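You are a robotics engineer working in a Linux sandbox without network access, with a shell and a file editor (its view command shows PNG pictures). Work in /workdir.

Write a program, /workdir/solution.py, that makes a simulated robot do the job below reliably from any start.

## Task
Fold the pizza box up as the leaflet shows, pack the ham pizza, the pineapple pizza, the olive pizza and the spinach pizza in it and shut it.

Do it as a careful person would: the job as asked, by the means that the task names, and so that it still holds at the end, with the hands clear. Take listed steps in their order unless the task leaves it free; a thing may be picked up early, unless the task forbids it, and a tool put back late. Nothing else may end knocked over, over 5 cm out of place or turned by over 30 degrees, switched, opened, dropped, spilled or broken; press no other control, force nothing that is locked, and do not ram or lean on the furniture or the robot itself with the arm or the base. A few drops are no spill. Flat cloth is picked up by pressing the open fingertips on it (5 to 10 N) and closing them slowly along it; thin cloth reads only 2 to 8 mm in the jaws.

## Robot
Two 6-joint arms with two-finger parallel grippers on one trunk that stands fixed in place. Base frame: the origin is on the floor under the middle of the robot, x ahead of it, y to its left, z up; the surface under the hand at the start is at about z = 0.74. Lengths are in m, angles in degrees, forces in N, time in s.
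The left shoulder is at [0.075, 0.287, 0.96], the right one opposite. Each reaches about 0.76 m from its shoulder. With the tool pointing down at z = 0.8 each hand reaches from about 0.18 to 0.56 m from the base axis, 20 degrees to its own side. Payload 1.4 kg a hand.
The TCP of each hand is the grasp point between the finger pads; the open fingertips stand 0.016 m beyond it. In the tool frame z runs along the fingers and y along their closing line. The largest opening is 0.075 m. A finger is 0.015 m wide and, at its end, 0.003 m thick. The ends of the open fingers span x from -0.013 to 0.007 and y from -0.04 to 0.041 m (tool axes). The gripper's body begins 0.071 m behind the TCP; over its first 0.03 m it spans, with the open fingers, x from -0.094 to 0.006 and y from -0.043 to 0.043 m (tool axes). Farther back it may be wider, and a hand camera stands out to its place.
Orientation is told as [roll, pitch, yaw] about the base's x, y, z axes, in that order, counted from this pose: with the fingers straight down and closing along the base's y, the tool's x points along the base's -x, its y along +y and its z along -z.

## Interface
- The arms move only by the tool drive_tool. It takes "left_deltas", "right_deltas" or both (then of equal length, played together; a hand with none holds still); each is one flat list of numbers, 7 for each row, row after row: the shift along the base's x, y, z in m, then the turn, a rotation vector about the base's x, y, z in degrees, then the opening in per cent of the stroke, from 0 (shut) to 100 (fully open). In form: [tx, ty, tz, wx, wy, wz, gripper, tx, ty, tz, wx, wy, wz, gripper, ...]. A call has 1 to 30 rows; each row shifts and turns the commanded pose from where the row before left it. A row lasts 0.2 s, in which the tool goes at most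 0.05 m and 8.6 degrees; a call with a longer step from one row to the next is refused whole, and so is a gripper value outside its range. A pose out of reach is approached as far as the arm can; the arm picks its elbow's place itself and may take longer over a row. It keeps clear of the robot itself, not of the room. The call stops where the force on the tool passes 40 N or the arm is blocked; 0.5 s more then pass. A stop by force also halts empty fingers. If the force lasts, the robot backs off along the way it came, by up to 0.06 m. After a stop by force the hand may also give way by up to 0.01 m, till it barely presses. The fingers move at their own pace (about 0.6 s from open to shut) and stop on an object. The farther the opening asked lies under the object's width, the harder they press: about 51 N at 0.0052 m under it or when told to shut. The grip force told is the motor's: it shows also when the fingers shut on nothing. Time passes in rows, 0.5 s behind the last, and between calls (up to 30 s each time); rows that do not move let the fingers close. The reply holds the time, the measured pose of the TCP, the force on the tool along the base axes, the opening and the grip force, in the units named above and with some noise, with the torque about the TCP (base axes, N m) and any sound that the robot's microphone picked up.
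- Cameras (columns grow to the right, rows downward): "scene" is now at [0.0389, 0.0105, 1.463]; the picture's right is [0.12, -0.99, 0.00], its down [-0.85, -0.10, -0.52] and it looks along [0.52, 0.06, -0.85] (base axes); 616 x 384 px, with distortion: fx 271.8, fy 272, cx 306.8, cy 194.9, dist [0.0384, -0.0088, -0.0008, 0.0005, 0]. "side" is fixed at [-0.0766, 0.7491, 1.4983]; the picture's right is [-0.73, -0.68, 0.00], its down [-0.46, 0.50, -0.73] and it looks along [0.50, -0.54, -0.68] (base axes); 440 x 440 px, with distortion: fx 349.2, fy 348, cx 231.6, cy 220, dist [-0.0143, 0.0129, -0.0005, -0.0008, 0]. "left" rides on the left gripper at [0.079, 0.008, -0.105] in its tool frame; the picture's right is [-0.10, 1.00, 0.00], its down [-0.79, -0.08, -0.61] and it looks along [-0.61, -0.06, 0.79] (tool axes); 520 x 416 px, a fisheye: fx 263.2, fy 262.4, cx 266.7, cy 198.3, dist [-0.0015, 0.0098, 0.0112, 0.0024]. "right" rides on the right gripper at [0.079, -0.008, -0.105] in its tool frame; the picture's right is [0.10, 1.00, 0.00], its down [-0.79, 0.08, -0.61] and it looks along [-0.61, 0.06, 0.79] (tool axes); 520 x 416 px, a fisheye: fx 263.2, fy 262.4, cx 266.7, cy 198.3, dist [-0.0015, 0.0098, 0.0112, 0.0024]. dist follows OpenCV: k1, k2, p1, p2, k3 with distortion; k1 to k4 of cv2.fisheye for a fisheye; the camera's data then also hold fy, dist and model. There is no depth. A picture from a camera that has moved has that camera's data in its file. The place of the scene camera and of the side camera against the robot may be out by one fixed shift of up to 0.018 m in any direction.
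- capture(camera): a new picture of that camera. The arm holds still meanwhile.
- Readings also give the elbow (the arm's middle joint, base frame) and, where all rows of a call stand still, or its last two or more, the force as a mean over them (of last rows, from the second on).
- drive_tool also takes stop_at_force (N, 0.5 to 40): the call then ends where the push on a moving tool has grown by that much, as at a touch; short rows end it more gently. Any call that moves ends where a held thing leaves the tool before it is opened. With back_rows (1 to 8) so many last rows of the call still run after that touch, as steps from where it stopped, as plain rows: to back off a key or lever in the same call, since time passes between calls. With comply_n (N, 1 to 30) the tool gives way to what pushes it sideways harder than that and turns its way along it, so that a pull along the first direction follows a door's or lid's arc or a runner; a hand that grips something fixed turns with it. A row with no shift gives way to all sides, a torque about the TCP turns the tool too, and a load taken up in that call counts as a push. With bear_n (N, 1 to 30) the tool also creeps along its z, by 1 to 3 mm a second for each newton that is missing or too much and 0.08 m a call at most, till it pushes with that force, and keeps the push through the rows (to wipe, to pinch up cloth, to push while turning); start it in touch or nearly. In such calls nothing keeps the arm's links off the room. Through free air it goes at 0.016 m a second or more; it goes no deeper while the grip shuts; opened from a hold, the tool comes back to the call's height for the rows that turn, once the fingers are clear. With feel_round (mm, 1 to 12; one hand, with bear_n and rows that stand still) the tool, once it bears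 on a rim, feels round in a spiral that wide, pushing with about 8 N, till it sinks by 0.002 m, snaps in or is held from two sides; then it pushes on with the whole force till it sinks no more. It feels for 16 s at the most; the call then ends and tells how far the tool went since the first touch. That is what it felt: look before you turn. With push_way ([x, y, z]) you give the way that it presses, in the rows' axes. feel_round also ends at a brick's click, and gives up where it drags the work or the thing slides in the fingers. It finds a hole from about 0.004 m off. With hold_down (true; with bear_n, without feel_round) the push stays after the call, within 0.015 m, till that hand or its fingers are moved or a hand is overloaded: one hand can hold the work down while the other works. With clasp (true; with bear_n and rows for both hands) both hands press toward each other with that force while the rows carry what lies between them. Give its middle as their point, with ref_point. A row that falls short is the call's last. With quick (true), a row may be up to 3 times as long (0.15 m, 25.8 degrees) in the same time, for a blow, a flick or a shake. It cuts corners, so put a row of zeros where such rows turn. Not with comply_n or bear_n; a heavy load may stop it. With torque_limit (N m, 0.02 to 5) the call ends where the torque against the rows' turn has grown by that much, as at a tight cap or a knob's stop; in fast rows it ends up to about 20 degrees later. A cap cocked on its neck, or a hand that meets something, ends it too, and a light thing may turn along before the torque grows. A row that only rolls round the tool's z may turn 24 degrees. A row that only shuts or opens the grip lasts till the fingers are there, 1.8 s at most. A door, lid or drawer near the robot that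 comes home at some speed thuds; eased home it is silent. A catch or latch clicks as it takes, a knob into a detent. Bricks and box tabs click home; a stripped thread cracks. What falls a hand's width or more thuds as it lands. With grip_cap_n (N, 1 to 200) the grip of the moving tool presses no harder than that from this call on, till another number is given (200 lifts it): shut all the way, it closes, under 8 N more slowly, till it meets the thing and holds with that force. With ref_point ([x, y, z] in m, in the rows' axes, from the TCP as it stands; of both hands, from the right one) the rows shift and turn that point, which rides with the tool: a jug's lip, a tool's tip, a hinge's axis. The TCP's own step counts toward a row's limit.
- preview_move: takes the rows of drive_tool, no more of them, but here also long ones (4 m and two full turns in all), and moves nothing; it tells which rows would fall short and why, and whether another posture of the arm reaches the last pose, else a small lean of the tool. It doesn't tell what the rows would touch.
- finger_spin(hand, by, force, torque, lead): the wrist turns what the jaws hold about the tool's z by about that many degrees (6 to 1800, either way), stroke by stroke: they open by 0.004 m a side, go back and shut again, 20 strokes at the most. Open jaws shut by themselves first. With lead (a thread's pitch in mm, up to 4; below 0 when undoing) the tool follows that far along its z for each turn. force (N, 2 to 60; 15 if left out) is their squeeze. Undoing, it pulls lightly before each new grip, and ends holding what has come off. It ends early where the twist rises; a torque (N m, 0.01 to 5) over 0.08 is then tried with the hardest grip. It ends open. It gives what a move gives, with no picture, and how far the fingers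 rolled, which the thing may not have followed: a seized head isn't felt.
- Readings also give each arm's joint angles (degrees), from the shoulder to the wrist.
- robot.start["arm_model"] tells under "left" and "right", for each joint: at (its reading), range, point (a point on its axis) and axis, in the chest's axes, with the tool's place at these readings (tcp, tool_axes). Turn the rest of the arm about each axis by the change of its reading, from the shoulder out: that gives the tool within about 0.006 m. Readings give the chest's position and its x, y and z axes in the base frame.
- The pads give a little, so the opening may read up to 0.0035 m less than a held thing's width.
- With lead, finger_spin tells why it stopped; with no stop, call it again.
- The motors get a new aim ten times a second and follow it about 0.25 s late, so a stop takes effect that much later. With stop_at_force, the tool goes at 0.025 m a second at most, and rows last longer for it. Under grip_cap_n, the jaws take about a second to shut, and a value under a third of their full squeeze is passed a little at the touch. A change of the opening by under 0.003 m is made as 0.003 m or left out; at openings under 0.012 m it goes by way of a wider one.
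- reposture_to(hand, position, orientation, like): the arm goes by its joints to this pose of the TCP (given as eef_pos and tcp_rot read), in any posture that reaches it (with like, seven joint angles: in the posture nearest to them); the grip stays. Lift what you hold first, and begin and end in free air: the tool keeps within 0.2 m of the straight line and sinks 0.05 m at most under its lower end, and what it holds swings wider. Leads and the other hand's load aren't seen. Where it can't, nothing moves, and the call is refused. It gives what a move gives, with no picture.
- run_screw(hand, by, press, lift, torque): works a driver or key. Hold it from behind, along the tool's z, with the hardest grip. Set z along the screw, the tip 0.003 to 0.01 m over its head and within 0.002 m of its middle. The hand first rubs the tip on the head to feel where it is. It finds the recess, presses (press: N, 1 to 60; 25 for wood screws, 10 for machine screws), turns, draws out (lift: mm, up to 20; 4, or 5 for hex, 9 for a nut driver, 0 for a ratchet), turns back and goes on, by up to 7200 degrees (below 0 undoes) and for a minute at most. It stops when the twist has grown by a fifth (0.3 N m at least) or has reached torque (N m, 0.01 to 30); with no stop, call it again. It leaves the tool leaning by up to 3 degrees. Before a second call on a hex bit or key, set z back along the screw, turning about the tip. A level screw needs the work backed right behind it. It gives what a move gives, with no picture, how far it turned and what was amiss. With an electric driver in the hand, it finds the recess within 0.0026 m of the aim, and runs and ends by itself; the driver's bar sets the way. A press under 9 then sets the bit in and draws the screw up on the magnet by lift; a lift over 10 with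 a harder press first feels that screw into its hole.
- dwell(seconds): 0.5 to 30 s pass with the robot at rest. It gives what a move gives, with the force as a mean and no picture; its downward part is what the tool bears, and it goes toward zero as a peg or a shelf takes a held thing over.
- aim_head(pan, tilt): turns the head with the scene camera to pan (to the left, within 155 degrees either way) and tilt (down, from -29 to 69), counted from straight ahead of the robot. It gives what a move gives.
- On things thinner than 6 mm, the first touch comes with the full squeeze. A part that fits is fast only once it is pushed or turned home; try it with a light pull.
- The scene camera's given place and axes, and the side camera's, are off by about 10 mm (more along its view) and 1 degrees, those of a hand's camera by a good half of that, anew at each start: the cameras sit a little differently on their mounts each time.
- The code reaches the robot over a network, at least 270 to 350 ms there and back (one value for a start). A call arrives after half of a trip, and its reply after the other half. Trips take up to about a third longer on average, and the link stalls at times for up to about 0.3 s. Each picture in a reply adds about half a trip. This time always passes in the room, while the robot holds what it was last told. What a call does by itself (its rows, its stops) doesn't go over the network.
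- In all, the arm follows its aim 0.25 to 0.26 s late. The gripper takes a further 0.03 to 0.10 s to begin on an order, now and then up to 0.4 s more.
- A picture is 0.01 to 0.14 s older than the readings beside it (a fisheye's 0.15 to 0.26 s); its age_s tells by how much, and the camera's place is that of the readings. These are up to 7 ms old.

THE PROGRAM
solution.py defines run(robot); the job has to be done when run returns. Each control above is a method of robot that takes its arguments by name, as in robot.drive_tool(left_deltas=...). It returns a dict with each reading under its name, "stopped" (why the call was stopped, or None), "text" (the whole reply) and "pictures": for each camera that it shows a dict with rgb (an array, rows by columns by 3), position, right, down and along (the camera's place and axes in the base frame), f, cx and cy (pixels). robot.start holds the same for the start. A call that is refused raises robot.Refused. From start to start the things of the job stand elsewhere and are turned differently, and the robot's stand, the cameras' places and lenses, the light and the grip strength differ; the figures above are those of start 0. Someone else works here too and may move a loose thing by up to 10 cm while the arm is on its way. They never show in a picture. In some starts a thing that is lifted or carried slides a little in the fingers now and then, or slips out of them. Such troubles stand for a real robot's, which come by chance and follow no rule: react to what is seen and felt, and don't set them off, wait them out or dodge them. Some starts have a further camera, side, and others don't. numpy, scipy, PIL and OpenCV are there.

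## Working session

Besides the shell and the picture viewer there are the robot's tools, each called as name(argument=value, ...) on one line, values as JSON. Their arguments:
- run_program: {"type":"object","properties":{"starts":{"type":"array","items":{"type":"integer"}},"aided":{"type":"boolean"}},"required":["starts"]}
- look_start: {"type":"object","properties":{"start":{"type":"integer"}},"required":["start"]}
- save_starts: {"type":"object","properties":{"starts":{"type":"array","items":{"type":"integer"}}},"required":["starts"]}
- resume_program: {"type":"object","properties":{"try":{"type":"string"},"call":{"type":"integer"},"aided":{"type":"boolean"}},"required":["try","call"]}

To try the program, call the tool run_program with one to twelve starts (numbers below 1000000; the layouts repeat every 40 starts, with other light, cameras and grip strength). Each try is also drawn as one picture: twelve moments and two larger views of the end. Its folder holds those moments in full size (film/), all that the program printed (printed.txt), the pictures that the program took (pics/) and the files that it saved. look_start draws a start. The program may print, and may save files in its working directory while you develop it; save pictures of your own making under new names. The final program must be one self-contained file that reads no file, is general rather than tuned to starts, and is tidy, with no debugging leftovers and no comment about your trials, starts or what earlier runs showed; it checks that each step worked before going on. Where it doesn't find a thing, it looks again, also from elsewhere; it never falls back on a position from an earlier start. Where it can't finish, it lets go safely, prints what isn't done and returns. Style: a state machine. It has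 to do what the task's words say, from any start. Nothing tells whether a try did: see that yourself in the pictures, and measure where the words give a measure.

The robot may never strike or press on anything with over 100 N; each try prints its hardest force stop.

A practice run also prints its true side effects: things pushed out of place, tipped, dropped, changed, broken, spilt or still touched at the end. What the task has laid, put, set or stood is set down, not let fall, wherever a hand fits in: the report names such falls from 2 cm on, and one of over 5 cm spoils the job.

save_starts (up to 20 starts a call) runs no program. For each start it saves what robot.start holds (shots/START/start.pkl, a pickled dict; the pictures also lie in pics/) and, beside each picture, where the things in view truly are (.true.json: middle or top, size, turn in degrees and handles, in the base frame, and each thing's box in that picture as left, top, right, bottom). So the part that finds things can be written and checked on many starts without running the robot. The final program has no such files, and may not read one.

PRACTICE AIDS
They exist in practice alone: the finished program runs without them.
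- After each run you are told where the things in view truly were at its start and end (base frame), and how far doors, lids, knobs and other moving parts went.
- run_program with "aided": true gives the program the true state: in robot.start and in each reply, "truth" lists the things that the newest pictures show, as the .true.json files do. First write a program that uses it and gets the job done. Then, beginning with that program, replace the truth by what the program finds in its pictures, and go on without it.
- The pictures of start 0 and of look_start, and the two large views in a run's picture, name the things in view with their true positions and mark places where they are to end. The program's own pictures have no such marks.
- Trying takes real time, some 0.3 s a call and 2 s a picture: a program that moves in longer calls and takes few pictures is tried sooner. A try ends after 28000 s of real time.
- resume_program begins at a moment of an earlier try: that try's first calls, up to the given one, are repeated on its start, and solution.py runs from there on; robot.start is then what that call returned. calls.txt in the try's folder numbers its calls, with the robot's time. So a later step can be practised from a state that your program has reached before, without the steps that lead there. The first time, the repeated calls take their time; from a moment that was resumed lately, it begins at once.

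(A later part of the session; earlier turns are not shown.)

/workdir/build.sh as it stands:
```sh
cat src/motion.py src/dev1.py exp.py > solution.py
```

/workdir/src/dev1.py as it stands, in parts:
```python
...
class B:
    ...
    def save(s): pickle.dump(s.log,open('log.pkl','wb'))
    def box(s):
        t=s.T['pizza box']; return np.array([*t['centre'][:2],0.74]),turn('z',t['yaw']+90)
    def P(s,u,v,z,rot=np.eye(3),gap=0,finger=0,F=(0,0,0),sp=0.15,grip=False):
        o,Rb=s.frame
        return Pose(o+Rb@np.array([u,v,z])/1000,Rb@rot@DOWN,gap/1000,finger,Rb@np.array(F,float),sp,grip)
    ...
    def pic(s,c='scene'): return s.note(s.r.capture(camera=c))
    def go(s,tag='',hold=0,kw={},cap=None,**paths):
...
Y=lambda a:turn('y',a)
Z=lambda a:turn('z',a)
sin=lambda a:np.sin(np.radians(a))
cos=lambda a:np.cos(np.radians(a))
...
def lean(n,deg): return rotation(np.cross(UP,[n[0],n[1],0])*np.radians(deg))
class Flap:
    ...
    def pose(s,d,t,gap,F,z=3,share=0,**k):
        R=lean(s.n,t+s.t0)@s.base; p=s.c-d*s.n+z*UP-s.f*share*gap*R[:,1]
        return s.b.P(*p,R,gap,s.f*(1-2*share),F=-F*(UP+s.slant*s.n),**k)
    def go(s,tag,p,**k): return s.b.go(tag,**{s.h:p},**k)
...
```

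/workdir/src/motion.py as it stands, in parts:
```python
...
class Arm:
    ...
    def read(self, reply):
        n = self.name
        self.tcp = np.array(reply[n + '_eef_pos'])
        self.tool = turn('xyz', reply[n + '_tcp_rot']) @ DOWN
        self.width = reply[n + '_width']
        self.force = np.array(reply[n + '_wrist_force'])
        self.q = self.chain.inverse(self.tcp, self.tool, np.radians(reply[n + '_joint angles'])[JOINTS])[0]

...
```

resume_program(try="024_start0", call=74, aided=true)

```text
start 0: the program ran to its end; ended at 185 s after 12 calls; force stops 0; side effects: none; picture: runs/026_start0/film.png
truly, at the start (base frame, m): pizza box middle [0.373, 0.142, 0.741], turned -92.0 degrees; ham pizza middle [0.41, -0.065, 0.759], turned 70.0 degrees; pizza box inside top [0.374, 0.142, 0.743], turned -92.0 degrees; pineapple pizza middle [0.379, -0.15, 0.759], turned 140.0 degrees; olive pizza middle [0.494, -0.096, 0.759], turned -150.0 degrees; spinach pizza middle [0.463, -0.181, 0.759], turned -80.0 degrees; small beech board middle [0.437, -0.123, 0.745], turned 70.0 degrees; pizza box right front ear middle [0.254, 0.028, 0.741], turned to -0.0 degrees (shut 90.0, open 0.0); pizza box front wall middle [0.26, 0.146, 0.741], turned to -0.0 degrees (shut 90.0, open 0.0); pizza box wall top middle [0.232, 0.147, 0.741], turned to -0.0 degrees (shut 90.0, open 0.0); pizza box inner wall middle [0.205, 0.148, 0.741], turned to 0.0 degrees (shut 90.0, open 0.0); pizza box right side middle [0.369, 0.024, 0.741], turned to 0.0 degrees (shut 90.0, open 0.0); pizza box left front ear middle [0.262, 0.264, 0.741], turned to -0.0 degrees (shut 90.0, open 0.0); pizza box left side middle [0.376, 0.261, 0.741], turned to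 0.0 degrees (shut 90.0, open 0.0); napkin middle [0.536, -0.398, 0.759], its own corners [[0.519, -0.476, 0.741], [0.457, -0.378, 0.741], [0.627, -0.301, 0.741], [0.66, -0.479, 0.741]], 32% lying open; pizza box right back ear middle [0.482, 0.021, 0.741], turned to 0.0 degrees (shut 90.0, open 0.0)
truly, at the end (base frame, m): pizza box middle [0.392, 0.14, 0.742], turned -91.0 degrees; ham pizza middle [0.41, -0.067, 0.759], turned 70.0 degrees; pizza box inside top [0.394, 0.14, 0.743], turned -91.0 degrees; pineapple pizza middle [0.379, -0.151, 0.759], turned 140.0 degrees; olive pizza middle [0.494, -0.097, 0.759], turned -150.0 degrees; spinach pizza middle [0.464, -0.182, 0.759], turned -80.0 degrees; pizza box inner wall middle [0.225, 0.142, 0.746], turned to 8.0 degrees (shut 90.0, open 0.0); pizza box wall top middle [0.252, 0.142, 0.742], turned to 1.5 degrees (shut 90.0, open 0.0); pizza box front wall middle [0.279, 0.142, 0.742], turned to -0.0 degrees (shut 90.0, open 0.0); pizza box left front ear middle [0.301, 0.216, 0.774], turned to 76.5 degrees (shut 90.0, open 0.0); pizza box right front ear middle [0.298, 0.064, 0.774], turned to 74.4 degrees (shut 90.0, open 0.0); pizza box right side middle [0.391, 0.037, 0.764], turned to 68.1 degrees (shut 90.0, open 0.0); small beech board middle [0.437, -0.124, 0.745], turned 70.0 degrees; pizza box right back ear middle [0.483, 0.06, 0.774], turned to 77.5 degrees (shut 90.0, open 0.0); pizza box left side middle [0.394, 0.242, 0.764], turned to 70.6 degrees (shut 90.0, open 0.0); pizza box back wall middle [0.506, 0.138, 0.741], turned to 0.0 degrees (shut 90.0, open 0.0)
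truly, parts that move: pizza box right front ear turns from 90 (shut) to 0 (open) degrees: -0 at the start, -0 to 126.1 on the way, 74.4 at the end; pizza box front wall turns from 90 (shut) to 0 (open) degrees: -0 at the start, -0.2 to 0.2 on the way, -0 at the end; pizza box wall top turns from 90 (shut) to 0 (open) degrees: -0 at the start, -0 to 14.8 on the way, 1.5 at the end; pizza box inner wall turns from 90 (shut) to 0 (open) degrees: 0 at the start, 0 to 28 on the way, 8 at the end; pizza box right side turns from 90 (shut) to 0 (open) degrees: 0 at the start, 0 to 71.2 on the way, 68.1 at the end; pizza box left front ear turns from 90 (shut) to 0 (open) degrees: -0 at the start, -0 to 76.6 on the way, 76.5 at the end; pizza box left side turns from 90 (shut) to 0 (open) degrees: 0 at the start, 0 to 70.6 on the way, 70.6 at the end; pizza box right back ear turns from 90 (shut) to 0 (open) degrees: 0 at the start, 0 to 77.5 on the way, 77.5 at the end
77 land L[-129 2 1] e[-3 2 -2] F[4 1 -26] M[0 7 0] w70/0 | 394 140 741 -1 lbe=76 lfe=77 ls=71 rbe=78 rfe=74 rs=70 
level 2 0.85
[ 0.0027 -0.0101 -0.0148] [-3.6892 -1.0013 -0.4406]
83 shut L[-141 2 1] e[-5 2 -2] F[9 -1 -25] M[1 6 0] w62/12 | 392 140 741 -1 lfe=76 
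84 roll L[-129 2 3] e[-5 2 0] F[10 -2 -25] M[2 6 0] w56/9 | 392 140 741 -1 iw=28 rfe=126 rs=71 wt=15 
85 off L[-125 -1 11] e[-1 -1 -1] F[-5 3 2] M[0 -1 1] w73/0 | 392 140 742 -1 iw=8 rfe=74 rs=68 wt=0 
STOP None ["left hand out of reach, approached as far as the arm can: row 3 (row 3: the arm would meet the robot's body; short by 0.005 m and 5.0 degrees)"]
86  L[-197 13 12] e[0 -7 0] F[-2 5 2] M[-1 -1 -1] w64/0 | 392 140 742 -1
```

```bash
cd /workdir && cat > exp.py <<'EOF'
def chain(h1,h2,h3,r):
    d=lambda a:np.array([-cos(a),0,sin(a)])
    return np.array([-89,0,1.5])+48*d(h1)+7*d(h1+h2)+r*d(h1+h2+h3), np.array([sin(h1+h2+h3),0,cos(h1+h2+h3)])
def run(robot):
    b=B(robot,('026_start0',85)); b.frame=b.box(); P=b.P
    f=Flap(b,'left',(-141,25),(-1,0),48,yaw=-90,pitch=0); F=23; d=19; f.slant=0.15; f.t0=1
    f.go('',f.pose(d,-2,75,0,z=12))
    f.go('land',f.pose(d,-1,75,F),hold=1)
    f.go('shut',f.pose(d,-1,66,F,grip=True),cap=12,hold=4)
    f.go('roll',f.pose(d,-40,54,F,grip=True),cap=12)
    f.go('off',[f.pose(d,-15,70,5),f.pose(d,-3,75,0,z=12)],hold=1,cap=200)
    R=lambda t,s=-15:lean((-1,0),t)@Z(-90)@Y(s)
    hold=lambda z,F=0:P(5,-35,z,lean((0,-1),28),F=(0,0,-F))
    b.go('',left=P(-190,20,10,R(0),70,-1))
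    b.go('hold',right=[hold(100),hold(8),hold(3,18)],hold=1)
    b.pic('left')
    for hs,dep,N in (((0,10,25),16,3),((15,12,28),16,3),((30,12,30),16,2),((50,14,32),16,1),((70,16,36),14,0),((88,22,42),11,0)):
        p,t=chain(*hs,45)
        r=np.array([-cos(sum(hs)),0,sin(sum(hs))])
        if sum(hs)>95: p=chain(*hs,32)[0]-2*t; dep=0
        b.go('lift%d'%hs[0],left=P(*(p+[0,20,-dep]),R(0),60,-1,F=-N*r+2*t,sp=0.06))
    b.pic()
    b.go('off',left=[P(-140,20,75,R(0),60,-1),P(-140,20,115,R(0),60,-1)],hold=1)
    b.pic()
    b.save()
EOF
sh build.sh
```

```text
(no output)
```

resume_program(try="026_start0", call=85, aided=true)

```text
start 0: the program ran to its end; ended at 186 s after 2 calls; force stops 0; side effects: pizza box front is still touched; picture: runs/027_start0/film.png
truly, at the start (base frame, m): pizza box middle [0.373, 0.142, 0.741], turned -92.0 degrees; ham pizza middle [0.41, -0.065, 0.759], turned 70.0 degrees; pizza box inside top [0.374, 0.142, 0.743], turned -92.0 degrees; pineapple pizza middle [0.379, -0.15, 0.759], turned 140.0 degrees; olive pizza middle [0.494, -0.096, 0.759], turned -150.0 degrees; spinach pizza middle [0.463, -0.181, 0.759], turned -80.0 degrees; small beech board middle [0.437, -0.123, 0.745], turned 70.0 degrees; pizza box right front ear middle [0.254, 0.028, 0.741], turned to -0.0 degrees (shut 90.0, open 0.0); pizza box front wall middle [0.26, 0.146, 0.741], turned to -0.0 degrees (shut 90.0, open 0.0); pizza box wall top middle [0.232, 0.147, 0.741], turned to -0.0 degrees (shut 90.0, open 0.0); pizza box inner wall middle [0.205, 0.148, 0.741], turned to 0.0 degrees (shut 90.0, open 0.0); pizza box right side middle [0.369, 0.024, 0.741], turned to 0.0 degrees (shut 90.0, open 0.0); pizza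 box left front ear middle [0.262, 0.264, 0.741], turned to -0.0 degrees (shut 90.0, open 0.0); pizza box left side middle [0.376, 0.261, 0.741], turned to 0.0 degrees (shut 90.0, open 0.0); napkin middle [0.536, -0.398, 0.759], its own corners [[0.519, -0.476, 0.741], [0.457, -0.378, 0.741], [0.627, -0.301, 0.741], [0.66, -0.479, 0.741]], 32% lying open; pizza box right back ear middle [0.482, 0.021, 0.741], turned to 0.0 degrees (shut 90.0, open 0.0)
truly, at the end (base frame, m): pizza box middle [0.392, 0.14, 0.742], turned -91.0 degrees; ham pizza middle [0.41, -0.067, 0.759], turned 70.0 degrees; pizza box inside top [0.394, 0.14, 0.743], turned -91.0 degrees; pineapple pizza middle [0.379, -0.151, 0.759], turned 140.0 degrees; olive pizza middle [0.494, -0.097, 0.759], turned -150.0 degrees; spinach pizza middle [0.464, -0.182, 0.759], turned -80.0 degrees; pizza box inner wall middle [0.225, 0.142, 0.746], turned to 8.0 degrees (shut 90.0, open 0.0); pizza box wall top middle [0.252, 0.142, 0.742], turned to 1.5 degrees (shut 90.0, open 0.0); pizza box front wall middle [0.279, 0.142, 0.741], turned to -0.0 degrees (shut 90.0, open 0.0); pizza box left front ear middle [0.301, 0.216, 0.774], turned to 76.5 degrees (shut 90.0, open 0.0); pizza box right side middle [0.391, 0.037, 0.764], turned to 68.1 degrees (shut 90.0, open 0.0); pizza box right front ear middle [0.298, 0.064, 0.774], turned to 74.3 degrees (shut 90.0, open 0.0); small beech board middle [0.437, -0.124, 0.745], turned 70.0 degrees; pizza box right back ear middle [0.483, 0.06, 0.774], turned to 77.5 degrees (shut 90.0, open 0.0); pizza box left side middle [0.394, 0.242, 0.764], turned to 70.6 degrees (shut 90.0, open 0.0); pizza box back wall middle [0.506, 0.138, 0.742], turned to -0.0 degrees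 (shut 90.0, open 0.0)
truly, parts that move: pizza box right front ear turns from 90 (shut) to 0 (open) degrees: -0 at the start, -0 to 126.1 on the way, 74.3 at the end; pizza box front wall turns from 90 (shut) to 0 (open) degrees: -0 at the start, -0.2 to 0.2 on the way, -0 at the end; pizza box wall top turns from 90 (shut) to 0 (open) degrees: -0 at the start, -0 to 14.8 on the way, 1.5 at the end; pizza box inner wall turns from 90 (shut) to 0 (open) degrees: 0 at the start, 0 to 28 on the way, 8 at the end; pizza box right side turns from 90 (shut) to 0 (open) degrees: 0 at the start, 0 to 71.2 on the way, 68.1 at the end; pizza box left front ear turns from 90 (shut) to 0 (open) degrees: -0 at the start, -0 to 76.6 on the way, 76.5 at the end; pizza box left side turns from 90 (shut) to 0 (open) degrees: 0 at the start, 0 to 70.6 on the way, 70.6 at the end; pizza box right back ear turns from 90 (shut) to 0 (open) degrees: 0 at the start, 0 to 77.5 on the way, 77.5 at the end
STOP None ["left hand out of reach, approached as far as the arm can: row 3 (row 3: the arm would meet the robot's body; short by 0.006 m and 1.0 degrees)"]
87 land L[-126 26 2] e[-4 1 -1] F[2 0 -9] M[0 1 0] w73/0 | 392 140 742 -1 iw=8 lbe=76 lfe=76 ls=71 rbe=78 rfe=74 rs=68
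```

```bash
cd /workdir && python3 - <<'EOF'
s=open('exp.py').read()
s=s.replace("""    f=Flap(""","""    b.go('',left=[P(-122,0,90,Z(-90),75,1),P(0,0,90,Z(-45)),P(0,0,8,Z(-45)),P(0,0,3,Z(-45),F=(0,0,-10))],hold=1)
    b.go('drag',left=[P(0,0,3,Z(-45),F=(4,0,-10)),P(28,0,3,Z(-45),F=(4,0,-10),sp=0.05)],hold=1)
    b.go('up',left=[P(28,0,3,Z(-45)),P(28,0,90,Z(-45))])
    b.frame=b.box()
    b.go('',left=P(-122,25,90,Z(-90),75,1))
    f=Flap(""")
s=s.replace("hold=lambda z,F=0:P(5,-35,z,lean((0,-1),28),F=(0,0,-F))","hold=lambda z,F=0:P(0,-40,z,lean((0,-1),28),F=(0,0,-F))")
open('exp.py','w').write(s)
EOF
sh build.sh
```

```text
(no output)
```

resume_program(try="026_start0", call=85, aided=true)

```text
start 0: the program ran to its end; ended at 222 s after 21 calls; force stops 0; side effects: pizza box is still touched; picture: runs/028_start0/film.png
truly, at the start (base frame, m): pizza box middle [0.373, 0.142, 0.741], turned -92.0 degrees; ham pizza middle [0.41, -0.065, 0.759], turned 70.0 degrees; pizza box inside top [0.374, 0.142, 0.743], turned -92.0 degrees; pineapple pizza middle [0.379, -0.15, 0.759], turned 140.0 degrees; olive pizza middle [0.494, -0.096, 0.759], turned -150.0 degrees; spinach pizza middle [0.463, -0.181, 0.759], turned -80.0 degrees; small beech board middle [0.437, -0.123, 0.745], turned 70.0 degrees; pizza box right front ear middle [0.254, 0.028, 0.741], turned to -0.0 degrees (shut 90.0, open 0.0); pizza box front wall middle [0.26, 0.146, 0.741], turned to -0.0 degrees (shut 90.0, open 0.0); pizza box wall top middle [0.232, 0.147, 0.741], turned to -0.0 degrees (shut 90.0, open 0.0); pizza box inner wall middle [0.205, 0.148, 0.741], turned to 0.0 degrees (shut 90.0, open 0.0); pizza box right side middle [0.369, 0.024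, 0.741], turned to 0.0 degrees (shut 90.0, open 0.0); pizza box left front ear middle [0.262, 0.264, 0.741], turned to -0.0 degrees (shut 90.0, open 0.0); pizza box left side middle [0.376, 0.261, 0.741], turned to 0.0 degrees (shut 90.0, open 0.0); napkin middle [0.536, -0.398, 0.759], its own corners [[0.519, -0.476, 0.741], [0.457, -0.378, 0.741], [0.627, -0.301, 0.741], [0.66, -0.479, 0.741]], 32% lying open; pizza box right back ear middle [0.482, 0.021, 0.741], turned to 0.0 degrees (shut 90.0, open 0.0)
truly, at the end (base frame, m): pizza box middle [0.416, 0.138, 0.741], turned -90.0 degrees; ham pizza middle [0.41, -0.067, 0.759], turned 70.0 degrees; pizza box inside top [0.418, 0.138, 0.743], turned -90.0 degrees; pineapple pizza middle [0.379, -0.151, 0.759], turned 140.0 degrees; olive pizza middle [0.494, -0.097, 0.759], turned -150.0 degrees; pizza box right side middle [0.415, 0.034, 0.764], turned to 67.2 degrees (shut 90.0, open 0.0); pizza box inner wall middle [0.279, 0.139, 0.801], turned to 25.7 degrees (shut 90.0, open 0.0); pizza box right front ear middle [0.322, 0.061, 0.775], turned to 74.3 degrees (shut 90.0, open 0.0); pizza box wall top middle [0.289, 0.139, 0.776], turned to 2.8 degrees (shut 90.0, open 0.0); pizza box right back ear middle [0.507, 0.058, 0.774], turned to 77.2 degrees (shut 90.0, open 0.0); pizza box left front ear middle [0.324, 0.214, 0.774], turned to 76.8 degrees (shut 90.0, open 0.0); pizza box front wall middle [0.309, 0.139, 0.758], turned to 42.3 degrees (shut 90.0, open 0.0); pizza box back wall middle [0.529, 0.137, 0.742], turned to 0.1 degrees (shut 90.0, open 0.0); pizza box left side middle [0.417, 0.24, 0.764], turned to 69.8 degrees (shut 90.0, open 0.0); pizza box left back ear middle [0.509, 0.215,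 0.773], turned to 76.0 degrees (shut 90.0, open 0.0); small beech board middle [0.437, -0.124, 0.745], turned 70.0 degrees
truly, parts that move: pizza box right front ear turns from 90 (shut) to 0 (open) degrees: -0 at the start, -0 to 95.8 on the way, 74.3 at the end; pizza box front wall turns from 90 (shut) to 0 (open) degrees: -0 at the start, -0.2 to 86.1 on the way, 42.3 at the end; pizza box wall top turns from 90 (shut) to 0 (open) degrees: -0 at the start, -0 to 12.3 on the way, 2.8 at the end; pizza box inner wall turns from 90 (shut) to 0 (open) degrees: 0 at the start, 0 to 56 on the way, 25.7 at the end; pizza box right side turns from 90 (shut) to 0 (open) degrees: 0 at the start, 0 to 68.1 on the way, 67.2 at the end; pizza box left front ear turns from 90 (shut) to 0 (open) degrees: -0 at the start, -0 to 93.7 on the way, 76.8 at the end; pizza box left side turns from 90 (shut) to 0 (open) degrees: 0 at the start, 0 to 70.6 on the way, 69.8 at the end; pizza box right back ear turns from 90 (shut) to 0 (open) degrees: 0 at the start, 0 to 77.5 on the way, 77.2 at the end
87 drag L[4 4 2] e[-1 2 -1] F[13 -2 -11] M[0 0 -1] w0/40 | 415 138 741 0 iw=8 lbe=76 lfe=76 ls=71 rbe=77 rfe=74 rs=68 
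88 up L[14 -1 88] e[10 -3 -2] F[2 0 2] M[1 0 0] w0/40 | 416 138 741 0  
91 land L[-127 27 1] e[-5 2 -2] F[3 -1 -27] M[0 9 1] w74/0 | 416 138 742 0  
92 shut L[-127 27 1] e[-5 2 -2] F[7 1 -23] M[0 8 0] w64/13 | 416 138 742 0 iw=9 wt=2 
93 roll L[-124 27 2] e[-2 2 -1] F[9 -2 -23] M[1 3 0] w54/6 | 416 138 742 0 iw=56 wt=10 
94 off L[-124 25 10] e[-2 0 -2] F[-5 2 2] M[0 -1 0] w73/0 | 416 138 742 0 iw=25 wt=2 
96 hold R[-7 -46 0] e[-7 -6 -3] F[-2 0 -22] M[0 2 0] w0/36 | 416 138 741 0  
98 lift0 L[-182 21 13] e[-2 1 0] F[7 -2 2] M[1 0 0] w60/2 | 416 138 741 0 iw=29 wt=3 
99 lift15 L[-166 21 36] e[2 1 -2] F[5 0 4] M[1 0 0] w60/2 | 416 138 741 0 fw=6 iw=45 wt=10 
100 lift30 L[-148 21 54] e[2 1 -3] F[4 0 4] M[0 1 0] w60/1 | 416 138 741 0 fw=19 iw=50 wt=12 
101 lift50 L[-123 21 72] e[-2 1 -4] F[8 -1 1] M[0 1 -1] w60/1 | 416 138 741 0 fw=42 iw=45 wt=11 
102 lift70 L[-95 21 80] e[-5 1 -1] F[8 -3 -2] M[0 0 0] w60/2 | 416 138 741 0 fw=64 iw=46 lfe=79 ls=70 rfe=77 rs=67 
103 lift88 L[-64 21 75] e[-3 1 2] F[7 -1 -4] M[0 -1 -1] w60/0 | 416 138 741 0 fw=85 iw=50 lfe=93 rfe=95 wt=12 
105 off L[-134 17 116] e[6 -3 1] F[0 -2 3] M[1 1 1] w60/0 | 416 138 741 0 fw=42 iw=26 lfe=77 rfe=74 wt=3
```

```bash
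cd /workdir && cat > exp.py <<'EOF'
def run(robot):
    b=B(robot,('028_start0',106)); b.frame=b.box(); P=b.P
    R=Z(-90)@Y(-15)
    Q=lambda x,z,gap,F=(0,0),**k:P(-89+x,15,z,R,gap,1,F=(F[0],0,F[1]),sp=0.06,**k)
    b.go('',left=[Q(-72,115,30),Q(-72,66,30)],hold=1)
    b.go('a',left=[Q(-50,70,30,(2,1)),Q(-25,77,36,(2,1)),Q(0,79,40,(3,-1))])
    b.go('b',left=[Q(20,73,40,(2,-3)),Q(31,63,40,(1,-4))])
    b.go('c',left=[Q(33,52,39,(0,-5)),Q(32,43,37,(-1,-5))])
    b.pic('left')
    b.go('d',left=[Q(28,34,32,(-1,-4))])
    b.go('e',left=[Q(23,26,27,(0,-3))])
    b.go('f',left=[Q(15,20,18,(0,-2))])
    b.pic('left')
    b.go('g',left=[Q(8.5,17,10,(0,0),grip=True)],hold=3,cap=30)
    b.pic('left')
    b.go('open',left=[Q(20,17,35)],hold=2,cap=200)
    b.go('up',left=[Q(20,100,35)],hold=2,cap=200)
    b.pic()
    b.save()
EOF
sh build.sh
```

```text
(no output)
```

resume_program(try="028_start0", call=106, aided=true)

```text
start 0: the program ran to its end; ended at 244 s after 14 calls; force stops 0; side effects: pizza box is still touched; picture: runs/029_start0/film.png
truly, at the start (base frame, m): pizza box middle [0.373, 0.142, 0.741], turned -92.0 degrees; ham pizza middle [0.41, -0.065, 0.759], turned 70.0 degrees; pizza box inside top [0.374, 0.142, 0.743], turned -92.0 degrees; pineapple pizza middle [0.379, -0.15, 0.759], turned 140.0 degrees; olive pizza middle [0.494, -0.096, 0.759], turned -150.0 degrees; spinach pizza middle [0.463, -0.181, 0.759], turned -80.0 degrees; small beech board middle [0.437, -0.123, 0.745], turned 70.0 degrees; pizza box right front ear middle [0.254, 0.028, 0.741], turned to -0.0 degrees (shut 90.0, open 0.0); pizza box front wall middle [0.26, 0.146, 0.741], turned to -0.0 degrees (shut 90.0, open 0.0); pizza box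 wall top middle [0.232, 0.147, 0.741], turned to -0.0 degrees (shut 90.0, open 0.0); pizza box inner wall middle [0.205, 0.148, 0.741], turned to 0.0 degrees (shut 90.0, open 0.0); pizza box right side middle [0.369, 0.024, 0.741], turned to 0.0 degrees (shut 90.0, open 0.0); pizza box left front ear middle [0.262, 0.264, 0.741], turned to -0.0 degrees (shut 90.0, open 0.0); pizza box left side middle [0.376, 0.261, 0.741], turned to 0.0 degrees (shut 90.0, open 0.0); napkin middle [0.536, -0.398, 0.759], its own corners [[0.519, -0.476, 0.741], [0.457, -0.378, 0.741], [0.627, -0.301, 0.741], [0.66, -0.479, 0.741]], 32% lying open; pizza box right back ear middle [0.482, 0.021, 0.741], turned to 0.0 degrees (shut 90.0, open 0.0)
truly, at the end (base frame, m): pizza box middle [0.416, 0.138, 0.741], turned -90.0 degrees; ham pizza middle [0.41, -0.067, 0.759], turned 70.0 degrees; pizza box inside top [0.418, 0.138, 0.743], turned -90.0 degrees; pineapple pizza middle [0.379, -0.151, 0.759], turned 140.0 degrees; olive pizza middle [0.494, -0.097, 0.759], turned -150.0 degrees; spinach pizza middle [0.464, -0.182, 0.759], turned -80.0 degrees; pizza box right side middle [0.415, 0.036, 0.764], turned to 71.2 degrees (shut 90.0, open 0.0); pizza box inner wall middle [0.302, 0.139, 0.811], turned to 28.5 degrees (shut 90.0, open 0.0); pizza box wall top middle [0.299, 0.139, 0.785], turned to 14.2 degrees (shut 90.0, open 0.0); pizza box right front ear middle [0.323, 0.064, 0.773], turned to 75.6 degrees (shut 90.0, open 0.0); pizza box front wall middle [0.314, 0.139, 0.762], turned to 56.2 degrees (shut 90.0, open 0.0); pizza box left front ear middle [0.324, 0.213, 0.773], turned to 76.9 degrees (shut 90.0, open 0.0); pizza box right back ear middle [0.507, 0.06,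 0.773], turned to 77.2 degrees (shut 90.0, open 0.0); pizza box back wall middle [0.529, 0.137, 0.741], turned to 0.1 degrees (shut 90.0, open 0.0); pizza box left side middle [0.417, 0.239, 0.765], turned to 73.1 degrees (shut 90.0, open 0.0); pizza box left back ear middle [0.509, 0.213, 0.772], turned to 76.0 degrees (shut 90.0, open 0.0)
truly, parts that move: pizza box right front ear turns from 90 (shut) to 0 (open) degrees: -0 at the start, -0 to 130.6 on the way, 75.6 at the end; pizza box front wall turns from 90 (shut) to 0 (open) degrees: -0 at the start, -0.2 to 98.2 on the way, 56.2 at the end; pizza box wall top turns from 90 (shut) to 0 (open) degrees: -0 at the start, -0 to 31.2 on the way, 14.2 at the end; pizza box inner wall turns from 90 (shut) to 0 (open) degrees: 0 at the start, 0 to 56 on the way, 28.5 at the end; pizza box right side turns from 90 (shut) to 0 (open) degrees: 0 at the start, 0 to 75.6 on the way, 71.2 at the end; pizza box left front ear turns from 90 (shut) to 0 (open) degrees: -0 at the start, -0 to 130.7 on the way, 76.9 at the end; pizza box left side turns from 90 (shut) to 0 (open) degrees: 0 at the start, 0 to 75.5 on the way, 73.1 at the end; pizza box right back ear turns from 90 (shut) to 0 (open) degrees: 0 at the start, 0 to 77.5 on the way, 77.2 at the end
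108 a L[-78 12 79] e[11 -3 0] F[10 -1 0] M[0 1 -1] w40/0 | 416 138 741 0 fw=87 iw=32 lbe=76 lfe=90 ls=70 rbe=77 rfe=90 rs=67 wt=5 
109 b L[-58 12 67] e[0 -3 4] F[9 -1 -7] M[0 2 -1] w40/0 | 416 138 741 0 fw=98 iw=48 lfe=113 rfe=114 rs=70 wt=13 
110 c L[-58 12 62] e[-1 -3 19] F[3 0 -23] M[-1 4 -1] w36/0 | 416 138 741 0 iw=52 lfe=118 ls=72 rfe=118 rs=71 wt=16 
112 d L[-58 12 59] e[3 -3 25] F[2 -1 -26] M[-1 4 0] w32/0 | 416 138 741 0 iw=54 lfe=120 ls=73 rfe=120 rs=73 wt=18 
113 e L[-59 11 56] e[7 -4 30] F[3 -2 -29] M[-1 4 1] w27/0 | 416 138 741 0 lfe=121 rfe=121 wt=20 
114 f L[-60 11 54] e[14 -4 34] F[4 -4 -32] M[-1 2 1] w17/0 | 416 138 741 0 lfe=123 ls=74 rfe=123 rs=74 wt=22 
116 g L[-65 10 52] e[15 -5 35] F[3 -3 -31] M[-1 0 1] w0/20 | 416 138 741 0 iw=49 lfe=130 ls=75 rfe=130 rs=75 wt=29 
118 open L[-30 10 59] e[39 -5 42] F[2 -5 -28] M[-1 -6 1] w35/0 | 416 138 741 0 iw=48 lfe=131 ls=76 rs=76 wt=31 
119 up L[-68 14 99] e[1 -1 -1] F[1 -1 3] M[0 0 0] w35/0 | 416 138 741 0 fw=56 iw=28 lfe=77 ls=73 rfe=76 rs=71 wt=14
```

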